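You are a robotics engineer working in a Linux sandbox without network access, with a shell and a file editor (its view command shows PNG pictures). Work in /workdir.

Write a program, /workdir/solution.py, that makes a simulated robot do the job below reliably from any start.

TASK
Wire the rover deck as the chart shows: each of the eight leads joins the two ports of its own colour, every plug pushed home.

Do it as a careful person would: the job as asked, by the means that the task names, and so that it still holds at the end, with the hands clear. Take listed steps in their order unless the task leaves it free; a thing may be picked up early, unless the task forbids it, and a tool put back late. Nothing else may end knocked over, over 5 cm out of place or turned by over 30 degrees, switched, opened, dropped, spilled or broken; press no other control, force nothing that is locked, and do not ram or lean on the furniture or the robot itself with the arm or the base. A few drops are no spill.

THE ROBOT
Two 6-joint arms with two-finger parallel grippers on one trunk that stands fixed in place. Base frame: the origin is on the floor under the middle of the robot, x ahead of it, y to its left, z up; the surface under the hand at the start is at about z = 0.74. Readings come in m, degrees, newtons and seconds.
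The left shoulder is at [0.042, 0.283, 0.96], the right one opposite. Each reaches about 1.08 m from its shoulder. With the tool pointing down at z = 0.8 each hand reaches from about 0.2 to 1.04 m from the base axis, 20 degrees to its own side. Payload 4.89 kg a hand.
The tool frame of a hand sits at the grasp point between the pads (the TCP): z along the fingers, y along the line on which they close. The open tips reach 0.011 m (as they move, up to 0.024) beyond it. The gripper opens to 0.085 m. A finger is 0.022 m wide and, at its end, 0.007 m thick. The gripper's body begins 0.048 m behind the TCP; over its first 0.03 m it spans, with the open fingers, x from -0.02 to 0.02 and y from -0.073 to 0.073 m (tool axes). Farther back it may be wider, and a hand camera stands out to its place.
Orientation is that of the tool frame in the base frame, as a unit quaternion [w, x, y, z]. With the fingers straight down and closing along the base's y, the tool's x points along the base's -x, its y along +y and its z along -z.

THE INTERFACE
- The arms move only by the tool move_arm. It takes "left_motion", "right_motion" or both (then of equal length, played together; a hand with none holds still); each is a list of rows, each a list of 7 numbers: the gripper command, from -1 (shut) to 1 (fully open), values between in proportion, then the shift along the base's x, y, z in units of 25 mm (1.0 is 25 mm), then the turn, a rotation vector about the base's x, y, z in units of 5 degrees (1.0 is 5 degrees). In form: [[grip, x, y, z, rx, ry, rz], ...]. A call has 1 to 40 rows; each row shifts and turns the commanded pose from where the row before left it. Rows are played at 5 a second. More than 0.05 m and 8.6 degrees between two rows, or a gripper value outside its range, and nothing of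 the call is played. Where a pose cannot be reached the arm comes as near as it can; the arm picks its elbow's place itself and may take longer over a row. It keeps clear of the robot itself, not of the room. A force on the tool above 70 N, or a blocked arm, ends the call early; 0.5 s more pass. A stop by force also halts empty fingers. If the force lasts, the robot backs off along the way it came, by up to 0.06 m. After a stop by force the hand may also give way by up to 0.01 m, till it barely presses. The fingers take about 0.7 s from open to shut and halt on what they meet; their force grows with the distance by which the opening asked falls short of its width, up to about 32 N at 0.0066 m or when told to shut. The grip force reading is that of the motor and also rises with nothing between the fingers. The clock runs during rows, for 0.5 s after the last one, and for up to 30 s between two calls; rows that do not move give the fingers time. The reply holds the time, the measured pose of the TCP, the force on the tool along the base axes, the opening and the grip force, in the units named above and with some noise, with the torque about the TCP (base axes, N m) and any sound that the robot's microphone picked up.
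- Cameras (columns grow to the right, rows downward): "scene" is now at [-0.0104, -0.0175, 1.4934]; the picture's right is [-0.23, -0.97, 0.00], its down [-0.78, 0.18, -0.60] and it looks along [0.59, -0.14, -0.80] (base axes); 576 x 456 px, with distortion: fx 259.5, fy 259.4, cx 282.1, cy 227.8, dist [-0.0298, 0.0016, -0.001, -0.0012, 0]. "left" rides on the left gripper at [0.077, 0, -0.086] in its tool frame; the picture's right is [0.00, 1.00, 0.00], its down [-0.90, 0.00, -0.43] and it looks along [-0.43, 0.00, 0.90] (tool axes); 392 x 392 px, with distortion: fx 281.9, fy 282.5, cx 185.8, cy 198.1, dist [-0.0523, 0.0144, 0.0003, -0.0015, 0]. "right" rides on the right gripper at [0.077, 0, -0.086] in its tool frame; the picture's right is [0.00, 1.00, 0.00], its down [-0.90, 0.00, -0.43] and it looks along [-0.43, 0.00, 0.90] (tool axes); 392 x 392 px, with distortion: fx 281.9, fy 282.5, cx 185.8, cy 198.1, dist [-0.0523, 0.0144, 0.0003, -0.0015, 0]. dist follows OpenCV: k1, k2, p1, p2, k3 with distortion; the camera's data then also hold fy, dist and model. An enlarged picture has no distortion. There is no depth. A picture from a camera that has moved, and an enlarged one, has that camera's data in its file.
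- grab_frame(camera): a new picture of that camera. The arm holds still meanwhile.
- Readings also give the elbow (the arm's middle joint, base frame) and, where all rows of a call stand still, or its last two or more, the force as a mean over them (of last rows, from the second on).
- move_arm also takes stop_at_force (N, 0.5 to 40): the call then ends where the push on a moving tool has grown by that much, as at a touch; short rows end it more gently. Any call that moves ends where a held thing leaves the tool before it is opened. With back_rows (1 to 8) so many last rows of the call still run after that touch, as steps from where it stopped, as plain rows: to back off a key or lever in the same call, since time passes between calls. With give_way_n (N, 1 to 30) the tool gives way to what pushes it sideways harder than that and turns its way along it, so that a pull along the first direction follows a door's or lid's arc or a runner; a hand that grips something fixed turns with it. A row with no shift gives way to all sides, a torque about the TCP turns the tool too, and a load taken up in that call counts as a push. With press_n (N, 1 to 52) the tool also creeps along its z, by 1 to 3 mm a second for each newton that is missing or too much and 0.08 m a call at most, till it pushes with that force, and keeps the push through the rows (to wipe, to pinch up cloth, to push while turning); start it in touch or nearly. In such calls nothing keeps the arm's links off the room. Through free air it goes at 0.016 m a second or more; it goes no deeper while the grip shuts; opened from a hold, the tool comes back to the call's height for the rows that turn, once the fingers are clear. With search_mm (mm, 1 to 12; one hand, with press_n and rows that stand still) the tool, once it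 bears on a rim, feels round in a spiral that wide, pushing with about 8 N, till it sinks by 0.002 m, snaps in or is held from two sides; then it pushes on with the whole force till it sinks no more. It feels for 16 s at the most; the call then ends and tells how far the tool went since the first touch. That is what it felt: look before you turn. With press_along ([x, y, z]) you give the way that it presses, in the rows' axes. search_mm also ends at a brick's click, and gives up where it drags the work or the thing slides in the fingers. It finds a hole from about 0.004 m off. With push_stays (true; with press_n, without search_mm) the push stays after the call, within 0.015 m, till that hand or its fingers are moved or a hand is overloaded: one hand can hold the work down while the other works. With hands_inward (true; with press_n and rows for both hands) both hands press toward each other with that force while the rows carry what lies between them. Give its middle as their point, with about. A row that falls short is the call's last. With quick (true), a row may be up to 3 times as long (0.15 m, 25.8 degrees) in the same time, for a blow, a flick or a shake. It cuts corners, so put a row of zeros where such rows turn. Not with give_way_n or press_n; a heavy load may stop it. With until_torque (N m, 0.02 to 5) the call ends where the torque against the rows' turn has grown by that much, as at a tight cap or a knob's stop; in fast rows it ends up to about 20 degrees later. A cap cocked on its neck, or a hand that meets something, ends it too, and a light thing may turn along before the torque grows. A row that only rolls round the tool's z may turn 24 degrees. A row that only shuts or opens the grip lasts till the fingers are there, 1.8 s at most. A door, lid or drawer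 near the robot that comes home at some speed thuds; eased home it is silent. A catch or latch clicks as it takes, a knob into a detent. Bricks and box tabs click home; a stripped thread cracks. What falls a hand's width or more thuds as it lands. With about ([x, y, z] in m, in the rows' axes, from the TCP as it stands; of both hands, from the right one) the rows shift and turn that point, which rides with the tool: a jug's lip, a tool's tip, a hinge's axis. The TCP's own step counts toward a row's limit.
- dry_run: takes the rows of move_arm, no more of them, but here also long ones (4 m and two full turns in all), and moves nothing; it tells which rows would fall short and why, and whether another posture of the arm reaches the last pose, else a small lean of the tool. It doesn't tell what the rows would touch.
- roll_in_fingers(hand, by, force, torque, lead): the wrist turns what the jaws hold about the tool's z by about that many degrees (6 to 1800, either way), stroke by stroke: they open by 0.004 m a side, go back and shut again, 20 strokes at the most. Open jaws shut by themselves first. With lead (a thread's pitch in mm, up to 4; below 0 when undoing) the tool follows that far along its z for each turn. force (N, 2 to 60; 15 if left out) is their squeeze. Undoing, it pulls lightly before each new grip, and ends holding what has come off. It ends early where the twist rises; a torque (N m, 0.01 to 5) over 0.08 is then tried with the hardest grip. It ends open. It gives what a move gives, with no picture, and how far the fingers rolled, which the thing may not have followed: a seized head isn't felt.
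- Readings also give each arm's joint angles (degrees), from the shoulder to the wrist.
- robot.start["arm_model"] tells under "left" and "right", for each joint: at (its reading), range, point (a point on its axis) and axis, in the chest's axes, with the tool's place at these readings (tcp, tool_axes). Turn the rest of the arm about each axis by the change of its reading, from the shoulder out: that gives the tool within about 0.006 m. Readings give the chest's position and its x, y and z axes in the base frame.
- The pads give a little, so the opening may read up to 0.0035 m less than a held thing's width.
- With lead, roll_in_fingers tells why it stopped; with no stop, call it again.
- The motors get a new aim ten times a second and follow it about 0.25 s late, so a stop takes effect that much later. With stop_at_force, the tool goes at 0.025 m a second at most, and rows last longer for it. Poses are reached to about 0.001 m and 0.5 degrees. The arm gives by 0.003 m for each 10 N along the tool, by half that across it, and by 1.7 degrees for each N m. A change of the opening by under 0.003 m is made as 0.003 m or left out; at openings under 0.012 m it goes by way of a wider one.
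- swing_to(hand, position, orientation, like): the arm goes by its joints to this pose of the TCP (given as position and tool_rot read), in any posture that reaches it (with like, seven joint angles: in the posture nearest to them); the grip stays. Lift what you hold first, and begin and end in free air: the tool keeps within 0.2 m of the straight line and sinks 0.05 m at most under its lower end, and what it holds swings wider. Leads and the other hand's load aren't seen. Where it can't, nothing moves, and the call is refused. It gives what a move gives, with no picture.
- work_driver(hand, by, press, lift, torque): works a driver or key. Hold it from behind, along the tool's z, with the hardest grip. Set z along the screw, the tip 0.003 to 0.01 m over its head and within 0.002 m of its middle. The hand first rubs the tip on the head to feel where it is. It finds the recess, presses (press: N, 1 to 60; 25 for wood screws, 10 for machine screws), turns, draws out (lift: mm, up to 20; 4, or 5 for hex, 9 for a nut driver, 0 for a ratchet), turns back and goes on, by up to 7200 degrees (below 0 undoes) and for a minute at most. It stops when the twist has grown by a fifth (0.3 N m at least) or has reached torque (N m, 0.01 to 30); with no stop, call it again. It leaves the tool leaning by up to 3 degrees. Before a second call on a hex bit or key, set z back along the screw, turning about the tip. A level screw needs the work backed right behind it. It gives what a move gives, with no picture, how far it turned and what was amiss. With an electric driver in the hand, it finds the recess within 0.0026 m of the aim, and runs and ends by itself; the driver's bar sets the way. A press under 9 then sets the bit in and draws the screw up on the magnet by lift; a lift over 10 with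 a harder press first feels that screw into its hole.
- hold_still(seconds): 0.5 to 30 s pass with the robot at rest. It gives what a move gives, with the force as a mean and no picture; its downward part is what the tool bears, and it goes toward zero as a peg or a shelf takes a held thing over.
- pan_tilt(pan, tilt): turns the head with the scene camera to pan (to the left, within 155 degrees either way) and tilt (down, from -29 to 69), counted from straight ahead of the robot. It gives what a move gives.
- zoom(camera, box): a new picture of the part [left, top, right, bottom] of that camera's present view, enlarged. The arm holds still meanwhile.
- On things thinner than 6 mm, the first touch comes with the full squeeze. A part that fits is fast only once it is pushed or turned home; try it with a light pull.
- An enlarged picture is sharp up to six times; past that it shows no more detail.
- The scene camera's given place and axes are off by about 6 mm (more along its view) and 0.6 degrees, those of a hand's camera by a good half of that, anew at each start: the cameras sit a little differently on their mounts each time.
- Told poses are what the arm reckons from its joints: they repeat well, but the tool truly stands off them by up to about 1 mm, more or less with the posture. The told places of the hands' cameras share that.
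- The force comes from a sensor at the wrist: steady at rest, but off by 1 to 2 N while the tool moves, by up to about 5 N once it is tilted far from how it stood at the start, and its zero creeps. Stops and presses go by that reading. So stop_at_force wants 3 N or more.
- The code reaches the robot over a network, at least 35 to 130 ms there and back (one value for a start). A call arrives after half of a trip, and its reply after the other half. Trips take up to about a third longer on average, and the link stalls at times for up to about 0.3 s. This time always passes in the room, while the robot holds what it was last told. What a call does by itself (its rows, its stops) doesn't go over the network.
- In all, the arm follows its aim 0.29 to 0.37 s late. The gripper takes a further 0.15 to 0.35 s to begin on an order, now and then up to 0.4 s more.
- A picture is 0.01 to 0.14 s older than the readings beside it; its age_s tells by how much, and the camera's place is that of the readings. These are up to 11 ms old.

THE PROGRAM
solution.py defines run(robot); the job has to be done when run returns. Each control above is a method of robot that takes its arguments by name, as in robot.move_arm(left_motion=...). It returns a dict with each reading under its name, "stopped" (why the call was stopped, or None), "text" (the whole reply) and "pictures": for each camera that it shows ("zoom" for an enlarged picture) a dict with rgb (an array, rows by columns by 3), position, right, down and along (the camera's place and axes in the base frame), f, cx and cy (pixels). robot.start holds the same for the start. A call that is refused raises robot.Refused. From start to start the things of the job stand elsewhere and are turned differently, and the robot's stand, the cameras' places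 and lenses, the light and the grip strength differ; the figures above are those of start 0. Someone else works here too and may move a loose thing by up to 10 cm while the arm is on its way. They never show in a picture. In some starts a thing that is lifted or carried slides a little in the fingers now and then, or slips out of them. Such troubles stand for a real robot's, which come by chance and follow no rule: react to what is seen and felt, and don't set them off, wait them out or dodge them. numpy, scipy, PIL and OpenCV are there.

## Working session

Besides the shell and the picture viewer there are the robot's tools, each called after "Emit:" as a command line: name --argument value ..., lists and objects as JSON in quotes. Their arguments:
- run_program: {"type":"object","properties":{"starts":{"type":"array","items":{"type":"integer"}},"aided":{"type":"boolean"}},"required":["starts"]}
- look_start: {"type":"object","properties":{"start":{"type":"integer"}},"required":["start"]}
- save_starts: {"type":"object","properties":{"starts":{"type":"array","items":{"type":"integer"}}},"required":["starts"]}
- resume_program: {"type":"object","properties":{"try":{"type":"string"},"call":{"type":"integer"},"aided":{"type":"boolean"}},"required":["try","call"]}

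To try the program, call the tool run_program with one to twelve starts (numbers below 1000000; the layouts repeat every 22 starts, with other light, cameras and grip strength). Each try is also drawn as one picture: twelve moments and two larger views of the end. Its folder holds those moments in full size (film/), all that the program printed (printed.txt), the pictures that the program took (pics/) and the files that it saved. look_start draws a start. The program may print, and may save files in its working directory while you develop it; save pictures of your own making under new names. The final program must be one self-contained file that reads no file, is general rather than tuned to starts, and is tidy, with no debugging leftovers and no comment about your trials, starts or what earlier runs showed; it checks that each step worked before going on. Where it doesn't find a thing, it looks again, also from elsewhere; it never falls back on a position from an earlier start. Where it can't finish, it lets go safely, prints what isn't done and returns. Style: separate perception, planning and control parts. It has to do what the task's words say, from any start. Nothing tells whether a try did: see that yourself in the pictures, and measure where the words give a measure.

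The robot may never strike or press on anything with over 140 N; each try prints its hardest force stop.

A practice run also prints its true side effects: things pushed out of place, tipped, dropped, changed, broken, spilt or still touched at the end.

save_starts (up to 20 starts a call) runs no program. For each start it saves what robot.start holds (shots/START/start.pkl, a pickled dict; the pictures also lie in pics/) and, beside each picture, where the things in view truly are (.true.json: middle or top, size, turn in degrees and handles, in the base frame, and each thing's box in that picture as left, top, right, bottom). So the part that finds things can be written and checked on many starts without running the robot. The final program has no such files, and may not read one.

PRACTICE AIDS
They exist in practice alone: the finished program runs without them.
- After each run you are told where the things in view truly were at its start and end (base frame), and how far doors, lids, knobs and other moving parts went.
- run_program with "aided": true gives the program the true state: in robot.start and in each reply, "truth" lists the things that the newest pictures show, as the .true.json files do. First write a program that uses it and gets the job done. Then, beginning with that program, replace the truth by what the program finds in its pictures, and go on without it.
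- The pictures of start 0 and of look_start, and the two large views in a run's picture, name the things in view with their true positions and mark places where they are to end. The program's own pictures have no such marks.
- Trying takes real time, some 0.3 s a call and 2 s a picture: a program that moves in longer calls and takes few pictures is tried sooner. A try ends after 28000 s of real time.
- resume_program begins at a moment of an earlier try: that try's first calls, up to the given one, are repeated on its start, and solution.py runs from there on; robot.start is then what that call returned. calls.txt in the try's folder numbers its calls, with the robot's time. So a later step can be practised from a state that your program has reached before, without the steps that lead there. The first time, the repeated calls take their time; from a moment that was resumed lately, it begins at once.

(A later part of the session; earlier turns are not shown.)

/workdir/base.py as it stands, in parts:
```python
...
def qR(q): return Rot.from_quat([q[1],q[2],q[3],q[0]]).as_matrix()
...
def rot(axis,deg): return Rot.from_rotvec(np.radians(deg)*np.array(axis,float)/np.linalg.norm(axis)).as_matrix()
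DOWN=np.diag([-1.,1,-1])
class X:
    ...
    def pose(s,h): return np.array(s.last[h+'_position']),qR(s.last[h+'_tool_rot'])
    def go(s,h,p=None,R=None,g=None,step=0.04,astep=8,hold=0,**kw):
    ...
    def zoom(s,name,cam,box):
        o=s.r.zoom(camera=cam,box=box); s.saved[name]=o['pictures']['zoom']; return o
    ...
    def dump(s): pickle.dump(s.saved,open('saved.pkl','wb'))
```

```bash
cd /workdir; ls -R runs/003_start0; cut -c1-700 runs/003_start0/printed.txt; cat runs/003_start0/calls.txt | cut -c1-200
```

```text
runs/003_start0:
calls.txt
film
film.png
pics
printed.txt
saved.pkl
solution.py

runs/003_start0/film:
00_0s.png
01_0s.png
02_0s.png
03_6s.png
04_6s.png
05_6s.png
06_6s.png
07_6s.png
08_6s.png
09_7s.png
10_7s.png
11_7s.png

runs/003_start0/pics:
000_left.json
000_left.png
000_right.json
000_right.png
000_scene.json
000_scene.png
001_zoom.json
001_zoom.png
002_zoom.json
002_zoom.png
004_right.json
004_right.png
005_zoom.json
005_zoom.png
006_zoom.json
006_zoom.png
008_zoom.json
008_zoom.png
011_zoom.json
011_zoom.png
['Refused', 'start']
[{'name': 'red lead', 'centre': [0.671, 0.208, 0.743], 'corners': [[0.57, 0.231, 0.746], [0.772, 0.189, 0.746], [0.772, 0.189, 0.746], [0.57, 0.231, 0.746]], 'top_z': 0.746}, {'name': 'red plug', 'centre': [0.55, 0.235, 0.746], 'size': [0.012, 0.012, 0.046], 'yaw': -102.0, 'tilt': 90, 'foot_top_z': [0.74, 0.752]}, {'name': 'red plug', 'centre': [0.792, 0.185, 0.746], 'size': [0.012, 0.012, 0.046], 'yaw': -102.0, 'tilt': 90, 'foot_top_z': [0.74, 0.752]}, {'name': 'orange lead', 'centre': [0.53, 0.16, 0.743], 'corners': [[0.427, 0.163, 0.746], [0.427, 0.163, 0.746], [0.633, 0.162, 0.746], [0.633, 0.162, 0.746]], 'top_z': 0.746}, {'name': 'orange plug', 'centre': [0.406, 0.163, 0.746], 'size': 
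dict_keys(['stopped', 'text', '4.09 times; it has an f, cx and cy of its own', 'truth', 'pictures']) 4.09 times; it has an f, cx and cy of its own {'position': array([-0.0104, -0.0175,  1.4934]), 'right': array([-0.2259, -0.9742,  0.    ]), 'down': array([-0.7784,  0.1805, -0.6013]), 'along': array([ 0.5857, -0.1358, -0.799 ]), 'f': 1061.4, 'cx': 337.3, 'cy': 547.7, 'age_s': 0.04, 'rgb': (454, 576, 3)}
[{'name': 'red lead', 'centre': [0.671, 0.208, 0.743], 'corners': [[0.57, 0.231, 0.746], [0.772, 0.189, 0.746], [0.772, 0.189, 0.746], [0.57, 0.231, 0.746]], 'top_z': 0.746}, {'name': 'red plug', 'centre': [0.55, 0.235, 0.746], 'size': [0.012, 0.012, 0.046], 'yaw': -102.0, 'tilt': 90, 'foot_top_z': [0.74, 0.752]}, {'name': 'red plug', 'centre': [0.792, 0.185, 0.746], 'size': [0.012, 0.012, 0.046], 'yaw': -102.0, 'tilt': 90, 'foot_top_z': [0.74, 0.752]}, {'name': 'orange lead', 'centre': [0.53, 0.16, 0.743], 'corners': [[0.427, 0.163, 0.746], [0.427, 0.163, 0.746], [0.633, 0.162, 0.746], [0.633, 0.162, 0.746]], 'top_z': 0.746}, {'name': 'orange plug', 'centre': [0.406, 0.163, 0.746], 'size': 
dict_keys(['stopped', 'text', 't', 'left_position', 'left_tool_rot', 'left_wrist_force', 'left_torque', 'left_gripper_width', 'left_grip_force', 'left_joint angles', 'left_elbow', 'right_position', 'right_tool_rot', 'right_wrist_force', 'right_torque', 'right_gripper_width', 'right_grip_force', 'right_joint angles', 'right_elbow', "right joints allow a turn about the tool's z of", 'chest position', 'chest axes', 'head pan, tilt', 'truth', 'pictures']) dict_keys([]) t: 1.9
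left_position: [0.5979, 0.2153, 1.0508]
left_tool_rot: [0.0, 0.0, 1.0, 0.0]
left_wrist_force: [0.1, -0.1, 0.1]
left_torque: [0.03, 0.0, 0.0]
left_gripper_width: 0.0852
left_grip_force: 0.1
left_joint angles: [7.4, 10.4, 0.0, 92.1, 102.6, 90.0, 7.4]
left_elbow: [0.135, 0.4031, 1.3781]
right_position: [0.4999, -0.13, 1.0]
right_tool_rot: [0.0, 0.001, 1.0, -0.002]
right_wrist_force: [-0.1, -0.5, 0.0]
right_torque: [0.09, -0.01, 0.0]
right_gripper_width: 0.0852
right_grip_force: 0.0
right_joint angles: [18.7, 5.9, 0.0, 105.1, 111.0, 90.2, 18.8]
right_elbow: [0.099, -0.3988, 1.3829]
right joints allow a turn about the tool's z of: [150.0, -190.0]
chest position: [0.0002, 0.0001, 0.96]
chest axes: [[1.0, 0.0001, -0.0001], [-0.0001, 1.0, -0.0001], [0.0001, 0.0001, 1.0]]
head pan, tilt: [-13.1, 53.0]
[{'name': 'red lead', 'centre': [0.671, 0.208, 0.743], 'corners': [[0.57, 0.231, 0.746], [0.772, 0.189, 0.746], [0.772, 0.189, 0.746], [0.57, 0.231, 0.746]], 'top_z': 0.746}, {'name': 'red plug', 'centre': [0.55, 0.235, 0.746], 'size': [0.012, 0.012, 0.046], 'yaw': -102.0, 'tilt': 90, 'foot_top_z': [0.74, 0.752]}, {'name': 'red plug', 'centre': [0.792, 0.185, 0.746], 'size': [0.012, 0.012, 0.046], 'yaw': -102.0, 'tilt': 90, 'foot_top_z': [0.74, 0.752]}, {'name': 'orange lead', 'centre': [0.53, 0.16, 0.743], 'corners': [[0.427, 0.163, 0.746], [0.427, 0.163, 0.746], [0.633, 0.162, 0.746], [0.633, 0.162, 0.746]], 'top_z': 0.746}, {'name': 'orange plug', 'centre': [0.406, 0.163, 0.746], 'size': 
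{'position': array([ 0.4234, -0.1295,  1.0853]), 'right': array([ 4.0e-04,  1.0e+00, -1.7e-03]), 'down': array([9.027e-01, 4.000e-04, 4.302e-01]), 'along': array([ 0.4302, -0.0018, -0.9027]), 'f': 270.5, 'cx': 184.5, 'cy': 198.2, 'age_s': 0.025, 'rgb': (392, 392, 3)}
[{'name': 'red lead', 'centre': [0.671, 0.208, 0.743], 'corners': [[0.57, 0.231, 0.746], [0.772, 0.189, 0.746], [0.772, 0.189, 0.746], [0.57, 0.231, 0.746]], 'top_z': 0.746}, {'name': 'red plug', 'centre': [0.55, 0.235, 0.746], 'size': [0.012, 0.012, 0.046], 'yaw': -102.0, 'tilt': 90, 'foot_top_z': [0.74, 0.752]}, {'name': 'red plug', 'centre': [0.792, 0.185, 0.746], 'size': [0.012, 0.012, 0.046], 'yaw': -102.0, 'tilt': 90, 'foot_top_z': [0.74, 0.752]}, {'name': 'orange lead', 'centre': [0.53, 0.16, 0.743], 'corners': [[0.427, 0.163, 0.746], [0.427, 0.163, 0.746], [0.633, 0.162, 0.746], [0.633, 0.162, 0.746]], 'top_z': 0.746}, {'name': 'orange plug', 'centre': [0.406, 0.163, 0.746], 'size': 
[{'name': 'red lead', 'centre': [0.671, 0.208, 0.743], 'corners': [[0.57, 0.231, 0.746], [0.772, 0.189, 0.746], [0.772, 0.189, 0.746], [0.57, 0.231, 0.746]], 'top_z': 0.746}, {'name': 'red plug', 'centre': [0.55, 0.235, 0.746], 'size': [0.012, 0.012, 0.046], 'yaw': -102.0, 'tilt': 90, 'foot_top_z': [0.74, 0.752]}, {'name': 'red plug', 'centre': [0.792, 0.185, 0.746], 'size': [0.012, 0.012, 0.046], 'yaw': -102.0, 'tilt': 90, 'foot_top_z': [0.74, 0.752]}, {'name': 'orange lead', 'centre': [0.53, 0.16, 0.743], 'corners': [[0.427, 0.163, 0.746], [0.427, 0.163, 0.746], [0.633, 0.162, 0.746], [0.633, 0.162, 0.746]], 'top_z': 0.746}, {'name': 'orange plug', 'centre': [0.406, 0.163, 0.746], 'size': 
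1 0.1 s zoom
2 0.1 s zoom
3 1.9 s move_arm
4 1.9 s grab_frame
5 1.9 s zoom
6 2.0 s zoom
7 4.3 s move_arm
8 4.4 s zoom
9 6.5 s move_arm
10 6.5 s zoom
```

```bash
cd /workdir && cat > mont.py <<'EOF'
import sys,cv2,numpy as np
def mont(ims,cols,h=None):
    h=h or max(i.shape[0] for i in ims)
    ims=[cv2.resize(i,(int(i.shape[1]*h/i.shape[0]),h),interpolation=cv2.INTER_AREA if h<i.shape[0] else cv2.INTER_CUBIC) for i in ims]
    rows=[np.hstack(ims[i:i+cols]) for i in range(0,len(ims),cols)]
    w=max(r.shape[1] for r in rows)
    return np.vstack([np.pad(r,((0,0),(0,w-r.shape[1]),(0,0))) for r in rows])
if __name__=='__main__':
    cols=int(sys.argv[1]); h=int(sys.argv[2])
    cv2.imwrite('/workdir/tmp/m.png',mont([cv2.imread(f) for f in sys.argv[3:]],cols,h))
EOF
cd runs/003_start0/pics; python3 /workdir/mont.py 3 500 001_zoom.png 002_zoom.png 006_zoom.png 005_zoom.png 008_zoom.png 011_zoom.png
```

```text
(no output)
```

View /workdir/tmp/m.png

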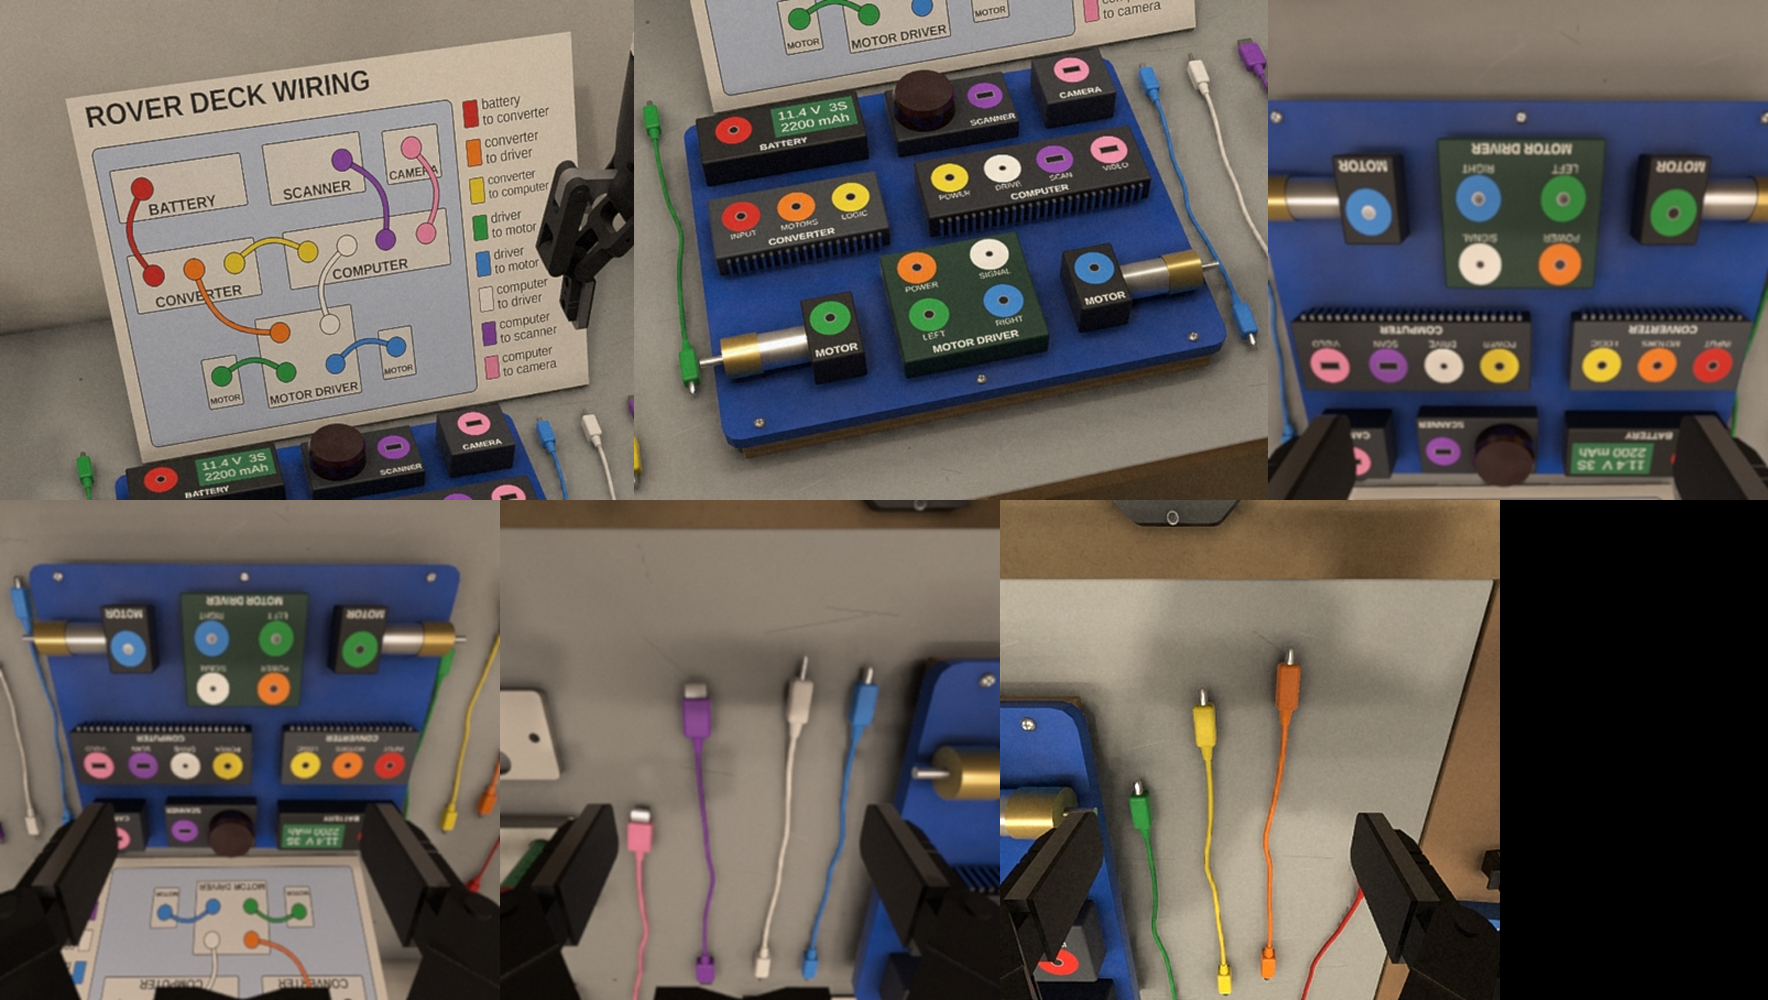

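View /workdir/runs/003_start0/film.png

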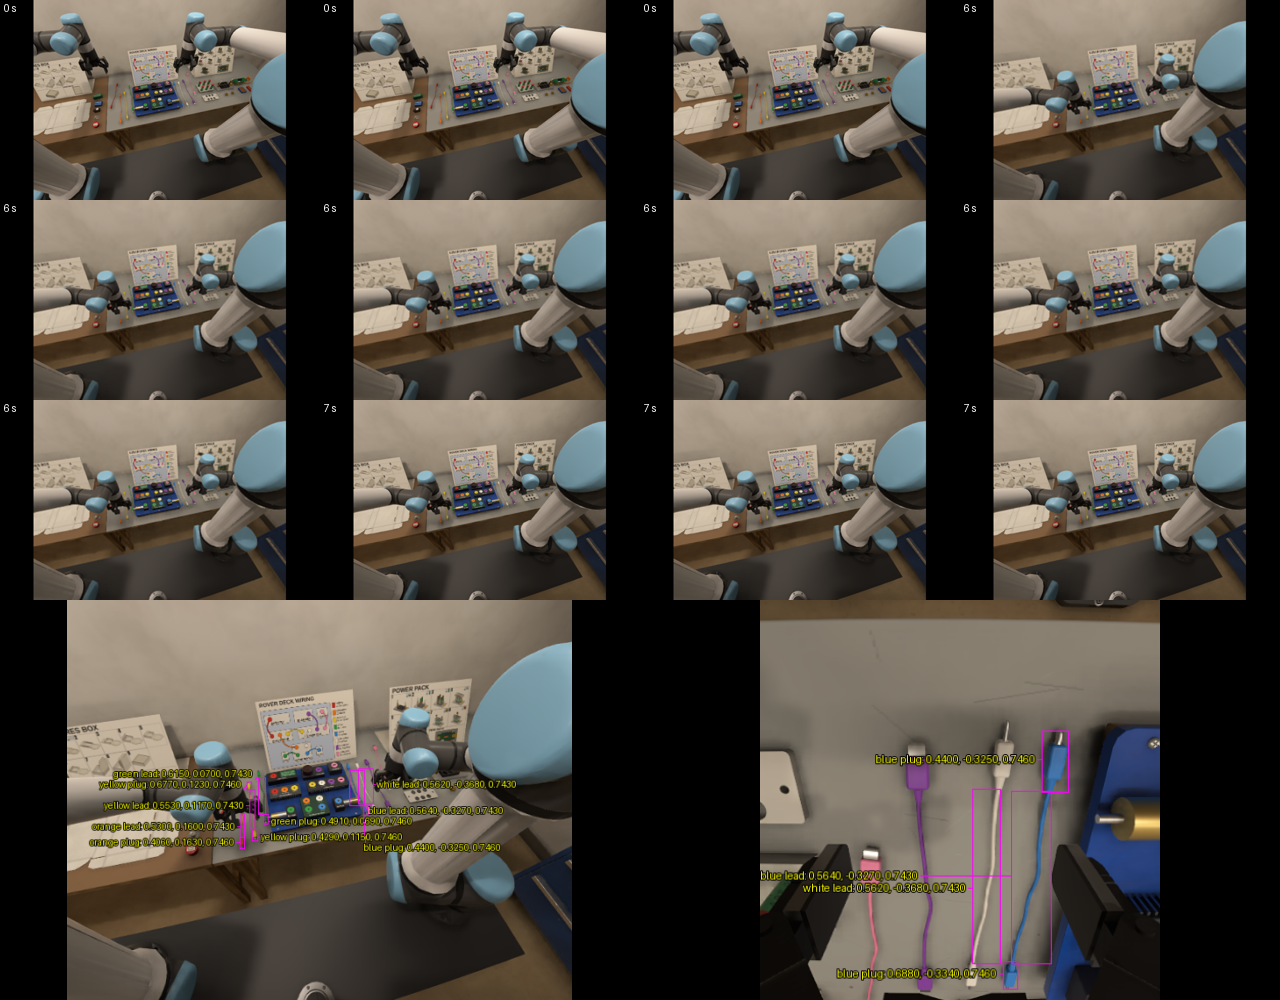

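```bash
cd /workdir && cat >> base.py <<'EOF'
CAMP=np.array([0.077,0,-0.086])
def campose(x,h):
    p,R=x.pose(h); s=x.r.start; c=s['pictures'][h]; R0=qR(s[h+'_tool_rot']); p0=np.array(s[h+'_position'])
    T=R@R0.T
    d=dict(c); d['position']=p+T@(c['position']-p0)
    for k in ('right','down','along'): d[k]=T@c[k]
    return d
def proj(c,P):
    d=np.asarray(P,float)-c['position']; z=d@c['along']
    a,b=d@c['right']/z,d@c['down']/z
    if 'dist' in c:
        k=c['dist']; r2=a*a+b*b; m=1+k[0]*r2+k[1]*r2*r2
        a,b=a*m+2*k[2]*a*b+k[3]*(r2+2*a*a),b*m+k[2]*(r2+2*b*b)+2*k[3]*a*b
    return np.stack([c['cx']+c['f']*a,c['cy']+c.get('fy',c['f'])*b],-1)
def zoomat(x,name,h,P,rad):
    c=campose(x,h) if h!='scene' else x.r.start['pictures']['scene']
    u=proj(c,P); r=max(rad*c['f']/((np.array(P)-c['position'])@c['along']),12)
    H,W=c['rgb'].shape[:2]
    r=min(r,H/2); u=np.clip(u,r,[W-r,H-r])
    return x.zoom(name,h,[int(u[0]-r),int(u[1]-r),int(u[0]+r),int(u[1]+r)])
EOF
cat base.py > solution.py; cat >> solution.py <<'EOF'
def run(robot):
    x=X(robot)
    zoomat(x,'gl','scene',[0.58,0.215,1.12],0.13)
    x.go('left',[0.55,0.35,1.1])
    CD=rot([0,1,0],25.5)@DOWN   # camera looks straight down
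    def camat(h,P,R): return x.go(h,np.array(P)-R@CAMP,R)
    camat('right',[0.60,-0.24,0.97],CD); print(x.last['right_joint angles'])
    x.zoom('a0','right',[0,0,392,392])
    zoomat(x,'usbport','right',[0.60,-0.24,0.79],0.04)
    camat('right',[0.45,-0.42,0.92],CD)
    zoomat(x,'usbplug','right',[0.45,-0.42,0.745],0.035)
    zoomat(x,'whiteplug','right',[0.44,-0.365,0.745],0.035)
    x.go('right',[0.40,-0.42,0.80],rot([0,1,0],-30)@DOWN); print(x.last['right_joint angles'])
    zoomat(x,'usbend','right',[0.44,-0.42,0.745],0.025)
    zoomat(x,'usbend2','right',[0.53,-0.47,0.745],0.025)
    x.go('right',[0.45,-0.42,1.0],DOWN)
    x.go('right',[0.45,-0.55,1.05],DOWN)
    i=0
    for P,R in [([0.58,-0.13,1.1],CD),([0.50,-0.03,1.05],CD),([0.50,-0.22,1.05],CD),([0.62,-0.22,1.05],CD),([0.62,-0.03,1.05],CD),([0.40,-0.13,1.05],DOWN),([0.35,-0.13,0.95],rot([0,1,0],-25)@DOWN)]:
        camat('left',P,R); print(x.last['left_position'],x.last['left_joint angles'])
        x.zoom('v%d'%i,'left',[0,0,392,392]); i+=1
    camat('left',[0.60,-0.24,0.97],CD)
    zoomat(x,'usbportL','left',[0.60,-0.24,0.79],0.04)
    camat('left',[0.42,0.14,1.0],CD)
    camat('left',[0.42,0.14,0.92],CD)
    zoomat(x,'oplug','left',[0.406,0.163,0.745],0.035)
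    zoomat(x,'yplug','left',[0.429,0.115,0.745],0.035)
    x.go('left',[0.45,0.2,1.05],DOWN)
    x.go('right',[0.45,-0.15,1.05],rot([0,0,1],90)@rot([0,1,0],-70)@DOWN); print(x.last['text'])
    zoomat(x,'side','right',[0.45,0.2,1.15],0.16)
    x.go('left',[0.45,0.2,1.05],rot([0,0,1],90)@DOWN,g=-0.7,hold=4)
    zoomat(x,'front','right',[0.45,0.2,1.15],0.16)
    zoomat(x,'front2','right',[0.45,0.2,1.08],0.07)
    x.dump()
EOF
```

```text
(no output)
```

Emit:
run_program --starts '[0]'

```text
start 0: the program ran to its end; ended at 42 s after 39 calls; force stops 0; side effects: none; picture: runs/004_start0/film.png
truly, at the start (base frame, m): red lead middle [0.671, 0.208, 0.743]; red plug middle [0.55, 0.235, 0.746], turned -102.0 degrees; red plug middle [0.792, 0.185, 0.746], turned -102.0 degrees; orange lead middle [0.53, 0.16, 0.743]; orange plug middle [0.406, 0.163, 0.746], turned -90.0 degrees; orange plug middle [0.653, 0.162, 0.746], turned -90.0 degrees; yellow lead middle [0.553, 0.117, 0.743]; yellow plug middle [0.429, 0.115, 0.746], turned -88.0 degrees; yellow plug middle [0.677, 0.123, 0.746], turned -88.0 degrees; green lead middle [0.615, 0.07, 0.743]; green plug middle [0.491, 0.069, 0.746], turned -88.0 degrees; green plug middle [0.738, 0.076, 0.746], turned -88.0 degrees; blue lead middle [0.564, -0.327, 0.743]; blue plug middle [0.44, -0.325, 0.746], turned -92.0 degrees; blue plug middle [0.688, -0.334, 0.746], turned -92.0 degrees; white lead middle [0.562, -0.368, 0.743]
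truly, at the end (base frame, m): red lead middle [0.671, 0.208, 0.743]; red plug middle [0.55, 0.235, 0.746], turned -102.0 degrees; red plug middle [0.792, 0.185, 0.746], turned -102.0 degrees; orange lead middle [0.53, 0.16, 0.743]; orange plug middle [0.406, 0.163, 0.746], turned -90.0 degrees; orange plug middle [0.653, 0.162, 0.746], turned -90.0 degrees; yellow lead middle [0.553, 0.117, 0.743]; yellow plug middle [0.429, 0.115, 0.746], turned -88.0 degrees; yellow plug middle [0.677, 0.123, 0.746], turned -88.0 degrees; green lead middle [0.615, 0.07, 0.743]; green plug middle [0.491, 0.069, 0.746], turned -88.0 degrees; green plug middle [0.738, 0.076, 0.746], turned -88.0 degrees; blue lead middle [0.564, -0.327, 0.743]; blue plug middle [0.44, -0.325, 0.746], turned -92.0 degrees; white lead middle [0.562, -0.368, 0.743]; white plug middle [0.436, -0.363, 0.746], turned -93.0 degrees
[3.9, 36.2, 0.0, 81.7, 92.3, 88.4, 3.5]
[-28.9, 7.0, 0.0, 159.1, 183.1, 80.8, -27.7]
[0.6121, -0.1302, 0.9895] [31.1, 59.7, 0.0, 19.8, 57.5, 77.5, 28.4]
[0.5327, -0.0292, 0.9385] [27.3, 36.2, 0.0, 69.7, 82.6, 78.4, 25.1]
[0.5321, -0.2208, 0.9392] [39.0, 59.5, 0.0, 28.1, 67.1, 74.1, 36.2]
[0.5718, -0.2193, 0.9392] [37.4, 70.2, 0.0, 6.6, 56.6, 74.8, 34.6]
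[0.6516, -0.03, 0.9389] [23.6, 52.0, 0.0, 41.5, 69.9, 80.1, 21.6]
[0.4777, -0.1299, 0.9641] [41.5, 29.0, 0.0, 79.6, 108.5, 89.7, 41.6]
[0.4562, -0.1299, 0.9046] [49.5, 28.5, 0.0, 98.9, 143.9, 109.0, 46.6]
t: 37.8
left_position: [0.4497, 0.2, 1.0499]
left_tool_rot: [-0.001, -0.002, 1.0, 0.0]
left_wrist_force: [-0.3, 0.2, 0.1]
left_torque: [-0.02, -0.03, 0.0]
left_gripper_width: 0.0852
left_grip_force: 0.1
left_joint angles: [12.0, -7.3, 0.0, 110.5, 103.1, 90.0, 12.3]
left_elbow: [0.005, 0.4241, 1.3819]
right_position: [0.4506, -0.1504, 1.0499]
right_tool_rot: [-0.404, 0.581, -0.58, -0.403]
right_wrist_force: [-0.1, 1.7, -3.3]
right_torque: [0.47, -0.02, 0.05]
right_gripper_width: 0.0852
right_grip_force: 0.0
right_joint angles: [-13.7, -7.6, 0.0, 127.2, 87.2, 24.4, -125.1]
right_elbow: [0.007, -0.4, 1.3809]
right joints allow a turn about the tool's z of: [300.0, -50.0]
chest position: [0.0001, -0.0, 0.96]
chest axes: [[1.0, 0.0001, 0.0], [-0.0001, 1.0, 0.0], [0.0, 0.0, 1.0]]
head pan, tilt: [-13.1, 53.0]
```

```bash
cd /workdir && cat > show.py <<'EOF'
import sys,pickle,cv2,glob
from mont import mont
run=sys.argv[1]; d=pickle.load(open(glob.glob(f'/workdir/runs/{run}*/saved.pkl')[0],'rb'))
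names=sys.argv[4:] or list(d)
ims=[]
for n in names:
    im=d[n]['rgb'][...,::-1].copy(); cv2.putText(im,n,(5,18),0,0.6,(0,255,255),1); ims.append(im)
cv2.imwrite('/workdir/tmp/m.png',mont(ims,int(sys.argv[2]),int(sys.argv[3])))
EOF
python3 show.py 004 4 392 gl usbportL usbplug whiteplug usbend usbend2 oplug yplug side front front2 v0
```

```text
(no output)
```

View /workdir/tmp/m.png

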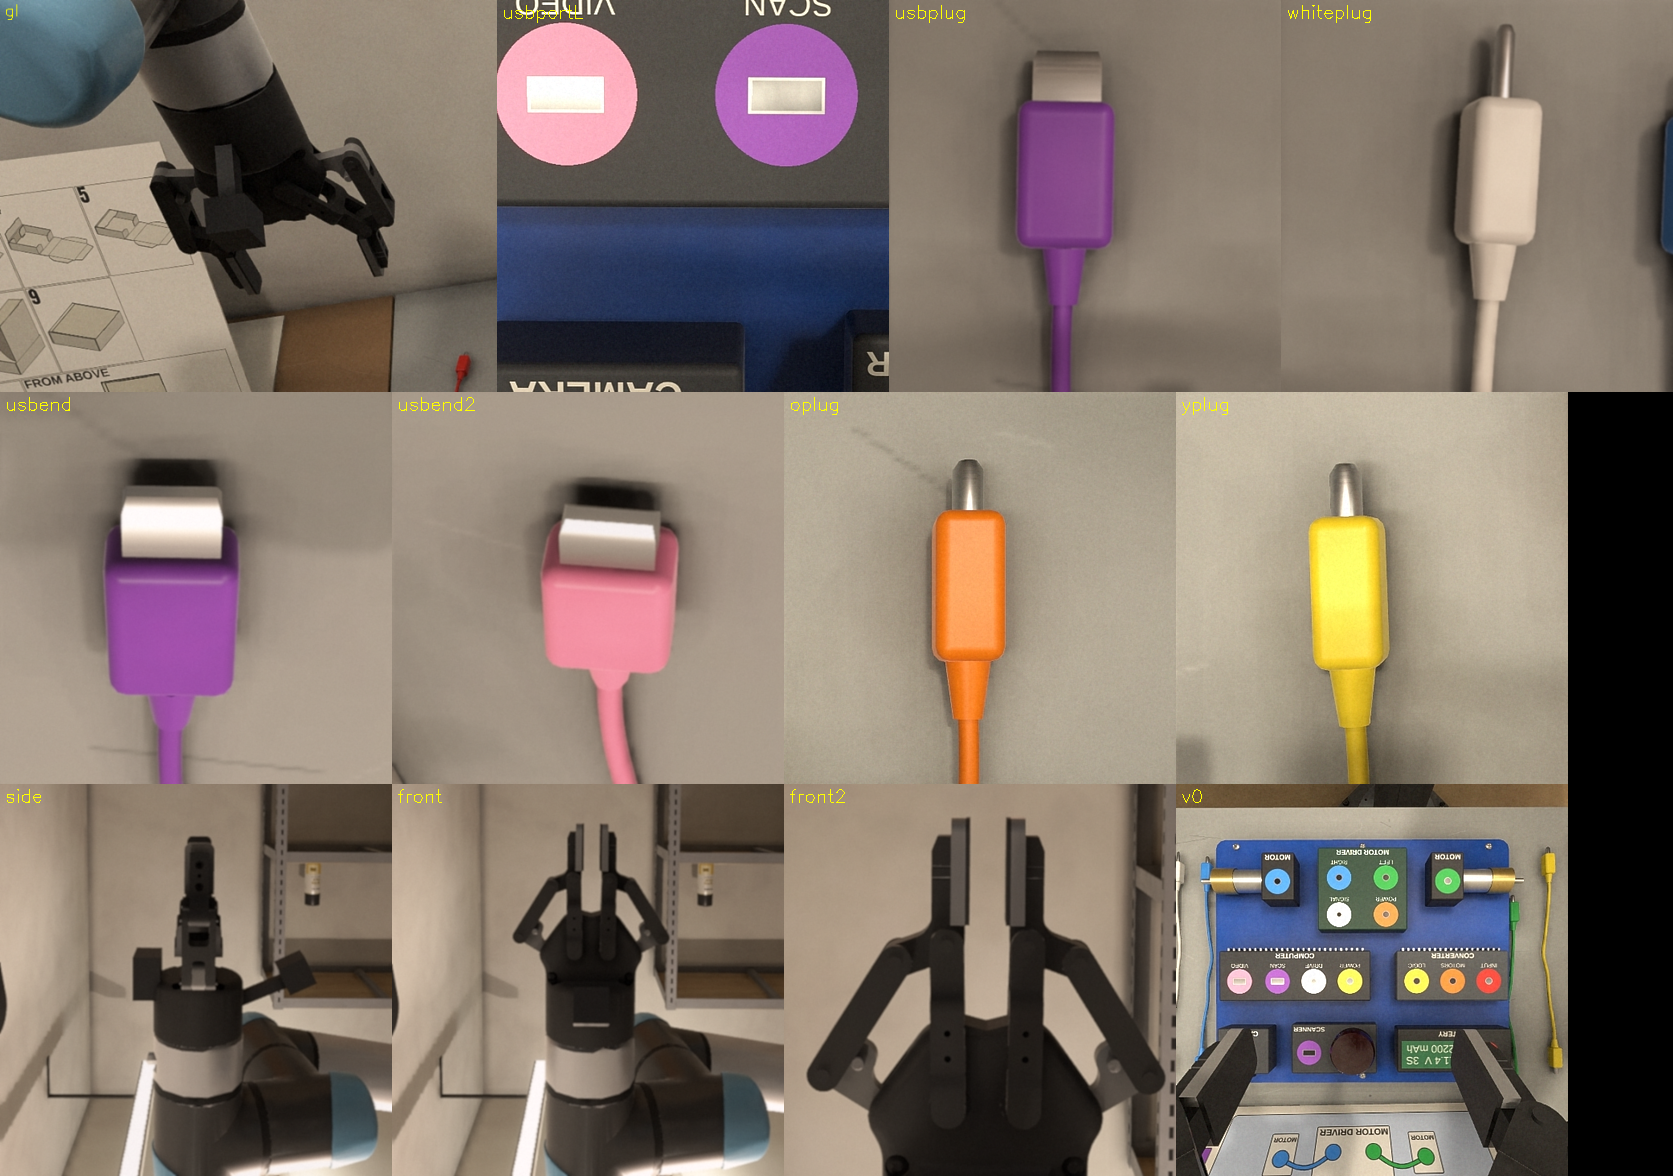

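```bash
cd /workdir && python3 show.py 004 4 392 v0 v1 v2 v3 v4 v5 v6 a0 && cat > tri.py <<'EOF'
from base import *
from scipy.optimize import least_squares
d=pickle.load(open('runs/004_start0/saved.pkl','rb'))
def ray(c,u): 
    v=c['along']+c['right']*(u[0]-c['cx'])/c['f']+c['down']*(u[1]-c['cy'])/c['f']; return v/np.linalg.norm(v)
def onz(c,u,z): v=ray(c,u); return c['position']+v*(z-c['position'][2])/v[2]
px={'blueM':(101,97),'blueD':(163,93),'greenD':(209,93),'greenM':(271,97),'whiteD':(163,130),'orangeD':(209,130),'pinkC':(63,197),'purpleC':(101,197),'whiteC':(137,197),'yellowC':(173,197),'yellowV':(240,197),'orangeV':(276,197),'redV':(312,197),'purpleS':(133,268)}
for k,u in px.items(): print(k,onz(d['v0'],u,0.785).round(4))
for n in d: print(n,d[n]['f'],d[n]['cx'],d[n]['cy'],d[n]['rgb'].shape)
EOF
python3 tri.py
```

```text
blueM [ 0.4626 -0.2265  0.785 ]
blueD [ 0.4582 -0.1544  0.785 ]
greenD [ 0.4583 -0.1008  0.785 ]
greenM [ 0.4632 -0.0287  0.785 ]
whiteD [ 0.5012 -0.1546  0.785 ]
orangeD [ 0.5014 -0.101   0.785 ]
pinkC [ 0.5787 -0.2714  0.785 ]
purpleC [ 0.5789 -0.2271  0.785 ]
whiteC [ 0.5791 -0.1852  0.785 ]
yellowC [ 0.5792 -0.1432  0.785 ]
yellowV [ 0.5795 -0.0651  0.785 ]
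orangeV [ 0.5797 -0.0231  0.785 ]
redV [0.5798 0.0189 0.785 ]
purpleS [ 0.6619 -0.1902  0.785 ]
gl 1042.3 904.9 562.1 (454, 576, 3)
a0 270.5 184.5 198.2 (392, 392, 3)
usbport 867.1 201.2 197.8 (392, 392, 3)
usbplug 973.7 193.3 201.6 (392, 392, 3)
whiteplug 954.2 -109.3 256.8 (392, 392, 3)
usbend 1311.6 204.2 126.4 (392, 392, 3)
usbend2 1751.2 589.6 -357.3 (392, 392, 3)
v0 270.5 184.5 198.2 (392, 392, 3)
v1 270.5 184.5 198.2 (392, 392, 3)
v2 270.5 184.5 198.2 (392, 392, 3)
v3 270.5 184.5 198.2 (392, 392, 3)
v4 270.5 184.5 198.2 (392, 392, 3)
v5 270.5 184.5 198.2 (392, 392, 3)
v6 270.5 184.5 198.2 (392, 392, 3)
usbportL 892.6 257.4 142.0 (392, 392, 3)
oplug 968.4 68.0 281.4 (392, 392, 3)
yplug 980.6 335.4 150.8 (392, 392, 3)
side 561.1 195.9 72.9 (392, 392, 3)
front 561.1 195.9 75.0 (392, 392, 3)
front2 1280.5 194.9 114.4 (392, 392, 3)
```

View /workdir/tmp/m.png

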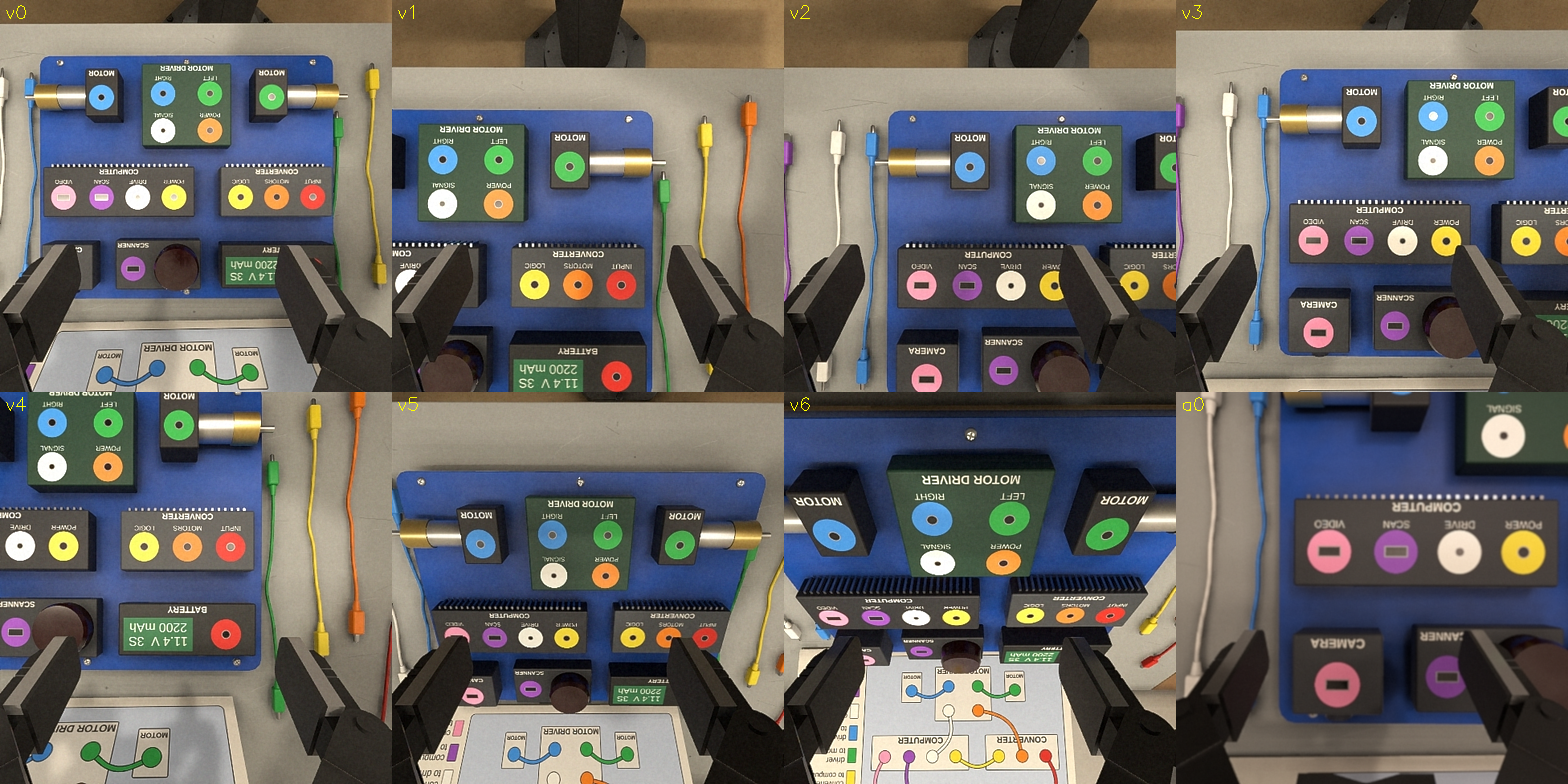

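```bash
cd /workdir && cat > tri.py <<'EOF'
from base import *
from scipy.optimize import least_squares
from scipy.ndimage import map_coordinates
d=pickle.load(open('runs/004_start0/saved.pkl','rb'))
def ray(c,u): 
    u=np.asarray(u,float)
    v=c['along']+c['right']*((u[...,0:1]-c['cx'])/c['f'])+c['down']*((u[...,1:2]-c['cy'])/c['f']); return v/np.linalg.norm(v,axis=-1,keepdims=True)
def onz(c,u,z): v=ray(c,u); return c['position']+v*(z-c['position'][2])/v[...,2:3]
px={'v0':{'blueM':(101,97),'blueD':(163,93),'greenD':(209,93),'greenM':(271,97),'whiteD':(163,130),'orangeD':(209,130),'pinkC':(63,197),'purpleC':(101,197),'whiteC':(137,197),'yellowC':(173,197),'yellowV':(240,197),'orangeV':(276,197),'redV':(312,197),'purpleS':(133,268)},
'v1':{'blueD':(51,159),'greenD':(106,159),'greenM':(177,166),'whiteD':(50,204),'orangeD':(106,204),'yellowV':(142,285),'orangeV':(186,285),'redV':(229,285),'redB':(224,376)},
'v2':{'blueM':(186,167),'blueD':(257,161),'greenD':(313,161),'whiteD':(257,205),'orangeD':(313,205),'pinkC':(137,285),'purpleC':(183,285),'whiteC':(227,285),'purpleS':(219,371)},
'v3':{'blueM':(185,121),'blueD':(257,116),'greenD':(314,116),'whiteD':(257,161),'orangeD':(314,161),'pinkC':(137,241),'purpleC':(183,241),'whiteC':(226,241),'yellowC':(270,241),'purpleS':(219,326),'pinkK':(142,332)},
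'v4':{'blueD':(52,31),'greenD':(108,31),'greenM':(179,33),'whiteD':(52,75),'orangeD':(108,75),'whiteC':(20,154),'yellowC':(63,154),'yellowV':(144,154),'orangeV':(187,154),'redV':(230,154),'redB':(226,242),'purpleS':(15,240)},
'v5':{'blueM':(89,152),'blueD':(160,143),'greenD':(216,143),'greenM':(288,153),'whiteD':(162,183),'orangeD':(213,183),'purpleC':(103,245),'whiteC':(139,245),'yellowC':(174,245),'yellowV':(240,245),'purpleS':(138,297)},
'v6':{'blueM':(49,144),'blueD':(148,128),'greenD':(225,127),'greenM':(326,143),'whiteD':(154,171),'orangeD':(219,171),'pinkC':(49,226),'purpleC':(93,226),'whiteC':(134,225),'yellowC':(174,225),'yellowV':(247,225),'orangeV':(286,224),'redV':(326,224),'purpleS':(137,249)}}
names=sorted({k for v in px.values() for k in v})
def tri(obs):
    A=np.zeros((3,3));b=np.zeros(3)
    for c,u in obs:
        v=ray(c,u);M=np.eye(3)-np.outer(v,v);A+=M;b+=M@c['position']
    return np.linalg.solve(A,b)
P={k:tri([(d[v],px[v][k]) for v in px if k in px[v]]) for k in names}
def corr(c,m):
    R=np.c_[c['right'],c['down'],c['along']]; R2=R@Rot.from_rotvec(m[3:6]).as_matrix()
    e=dict(c); e['position']=c['position']+R@m[:3]; e['right'],e['down'],e['along']=R2.T; e['f']=c['f']*(1+m[6]); return e
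th=np.linspace(0,2*np.pi,48,endpoint=False); rs=np.linspace(0.010,0.018,65)
E=[]
for v in px:
  for k,u in px[v].items():
    c=d[v]; C=onz(c,u,P[k][2])
    pts=C+rs[None,:,None]*np.c_[np.cos(th),np.sin(th),0*th][:,None,:]
    uv=proj(c,pts); im=c['rgb'].astype(float)
    pr=np.stack([map_coordinates(im[...,i],[uv[...,1],uv[...,0]],order=3,mode='nearest') for i in range(3)],-1)
    g=np.linalg.norm(pr[:,6:]-pr[:,:-6],axis=-1); j=g.argmax(1)+3
    e=uv[np.arange(48),j]; e=e[(e>2).all(1)&(e<389).all(1)]
    E.append((v,names.index(k),e))
def res(x):
    m=x[:7]; r=x[7]; Q=x[8:].reshape(-1,3); o=[m[6:7]*1e3]
    for v,i,e in E:
        c=corr(d[v],m); q=onz(c,e,Q[i,2]); dd=q-Q[i]; n=np.linalg.norm(dd,axis=1,keepdims=True)
        o.append((np.linalg.norm(proj(c,Q[i]+dd/n*r)-e,axis=1)*np.sign(n[:,0]-r)))
    return np.concatenate(o)
x0=np.r_[np.zeros(7),0.014,np.concatenate([P[k] for k in names])]
s=least_squares(res,x0,loss='cauchy',f_scale=0.3,x_scale=1e-3)
print(s.x[:3]*1e3,np.degrees(s.x[3:6]),s.x[6:8],np.median(abs(s.fun)))
Q=dict(zip(names,s.x[8:].reshape(-1,3)))
u=Q['redV']-Q['pinkC']; yaw=np.degrees(np.arctan2(-u[0],u[1])); print(yaw)
R=rot([0,0,1],yaw); o=(Q['blueM']+Q['greenM'])/2; o[2]=0.74
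for k in names: print(k,Q[k].round(4),(R.T@(Q[k]-o)*1e3).round(1))
pickle.dump((s.x[:7],R,o,Q),open('tmp/cal0.pkl','wb'))
# rectified top views for outlines
m=s.x[:7]
def T(*obs): return (R.T@(tri([(corr(d[v],m),u) for v,u in obs])-o)*1e3).round(1)
print('screw L',T(('v0',(313,62)),('v1',(236,119)),('v5',(349,91))))
print('screw M',T(('v0',(186,62)),('v1',(87,118)),('v5',(188,90)),('v6',(186,43))))
print('screw R',T(('v0',(60,62)),('v2',(128,119)),('v5',(29,90))))
print('shaft L',T(('v0',(348,96)),('v1',(274,162)),('v4',(275,35))))
print('dome',T(('v0',(177,270)),('v3',(278,332)),('v4',(64,246)),('v6',(177,255))))
EOF
python3 tri.py
```

```text
[41.68700525  0.86268143  3.93306486] [ 0.17741569 -0.16861999 -0.10732986] [8.59011466e-05 1.36251755e-02] 0.11559953298477345
-0.024504068553185748
blueD [ 0.4639 -0.113   0.7953] [ -7.  -26.1  55.3]
blueM [ 0.4709 -0.1791  0.8035] [ -0.  -92.1  63.5]
greenD [ 0.4639 -0.061   0.7953] [-7.  26.  55.3]
greenM [0.471  0.0051 0.8033] [ 0.  92.1 63.3]
orangeD [ 0.5049 -0.061   0.7954] [34.  26.  55.4]
orangeV [0.5791 0.013  0.7954] [108.1 100.   55.4]
pinkC [ 0.579  -0.2232  0.7975] [ 108.1 -136.2   57.5]
pinkK [ 1.0368 -0.3413  0.0557] [ 565.9 -254.1 -684.3]
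purpleC [ 0.579  -0.1812  0.7974] [108.1 -94.2  57.4]
purpleS [ 0.6592 -0.1472  0.7931] [188.3 -60.1  53.1]
redB [0.6591 0.0482 0.8019] [188.1 135.2  61.9]
redV [0.5791 0.0531 0.7955] [108.1 140.1  55.5]
whiteC [ 0.579  -0.1411  0.7972] [108.1 -54.1  57.2]
whiteD [ 0.505  -0.113   0.7954] [ 34.  -26.1  55.4]
yellowC [ 0.579  -0.101   0.7973] [108.1 -14.   57.3]
yellowV [ 0.5791 -0.0271  0.7953] [108.1  60.   55.3]
screw L [-51.4 150.2  35.4]
screw M [-51.9  -0.1  34.7]
screw R [ -51.5 -149.7   35.5]
shaft L [ -6.  183.2  50. ]
dome [192.  -10.2  51.6]
```

```bash
cd /workdir && sed -i "s/o=\[m\[6:7\]\*1e3\]/o=[m[6:7]*1e3,m[:3]*100]/; s/'purpleS':(219,371)}/'purpleS':(219,371),'pinkK':(142,379)}/; s/'purpleS':(138,297)}/'purpleS':(138,297)}/" tri.py && cat >> tri.py <<'EOF'
def ortho(v,z,s=2):
    X,Y=np.meshgrid(np.arange(300,-100,-1/s),np.arange(220,-220,-1/s),indexing='ij')
    W=(np.stack([X,Y,0*X+z],-1)*1e-3)@R.T+o
    uv=proj(corr(d[v],m),W).astype(np.float32)
    im=cv2.remap(d[v]['rgb'][...,::-1].copy(),uv[...,0],uv[...,1],cv2.INTER_CUBIC)
    for x in range(-100,301,50): cv2.line(im,(0,int((300-x)*s)),(2000,int((300-x)*s)),(0,255,255),1); cv2.putText(im,str(x),(2,int((300-x)*s)-2),0,0.4,(0,0,255),1)
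    for y in range(-200,201,50): cv2.line(im,(int((220-y)*s),0),(int((220-y)*s),2000),(0,255,255),1); cv2.putText(im,str(y),(int((220-y)*s)+2,790),0,0.4,(0,0,255),1)
    return im
cv2.imwrite('tmp/m.png',np.hstack([ortho('v0',34),ortho('v0',56)]))
print('chart dots',T(('v0',(105,374)),('v3',(108,391))) ,T(('v5',(134,355)),('v0',(105,374)),('v6',(131,298))),T(('v6',(100,365)),('v6',(100,365)),('v0',(0,0)))*0, T(('v6',(164,319)),('v5',(167,385)),('v4',(35,378))))
EOF
python3 tri.py
```

```text
[41.0271244   0.87971217  3.936894  ] [ 0.17970993 -0.169172   -0.10794236] [9.18535354e-05 1.36242471e-02] 0.11416643742896704
-0.024466365971160184
blueD [ 0.4639 -0.1137  0.7953] [ -7.  -26.1  55.3]
blueM [ 0.4709 -0.1797  0.8035] [ -0.  -92.1  63.5]
greenD [ 0.4639 -0.0616  0.7953] [-7.  26.  55.3]
greenM [0.471  0.0045 0.8033] [ 0.  92.1 63.3]
orangeD [ 0.5049 -0.0617  0.7954] [34.  26.  55.4]
orangeV [0.5791 0.0123 0.7954] [108.1 100.   55.4]
pinkC [ 0.579  -0.2239  0.7975] [ 108.1 -136.2   57.5]
pinkK [ 0.6611 -0.2179  0.8035] [ 190.2 -130.2   63.5]
purpleC [ 0.579  -0.1818  0.7974] [108.1 -94.2  57.4]
purpleS [ 0.6592 -0.1478  0.7931] [188.3 -60.1  53.1]
redB [0.6591 0.0475 0.8019] [188.1 135.2  61.9]
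redV [0.5791 0.0524 0.7955] [108.1 140.1  55.5]
whiteC [ 0.579  -0.1418  0.7972] [108.1 -54.1  57.2]
whiteD [ 0.505  -0.1137  0.7954] [ 34.  -26.1  55.4]
yellowC [ 0.579  -0.1017  0.7973] [108.1 -14.   57.3]
yellowV [ 0.5791 -0.0277  0.7953] [108.1  60.   55.3]
screw L [-51.4 150.2  35.4]
screw M [-51.9  -0.1  34.7]
screw R [ -51.5 -149.7   35.5]
shaft L [ -6.  183.2  50. ]
dome [192.  -10.2  51.6]
chart dots [ 1035.8  -451.4 -1050. ] [299.6 -82.1  59.3] [ 0. -0.  0.] [294.5 -25.4  92.9]
```

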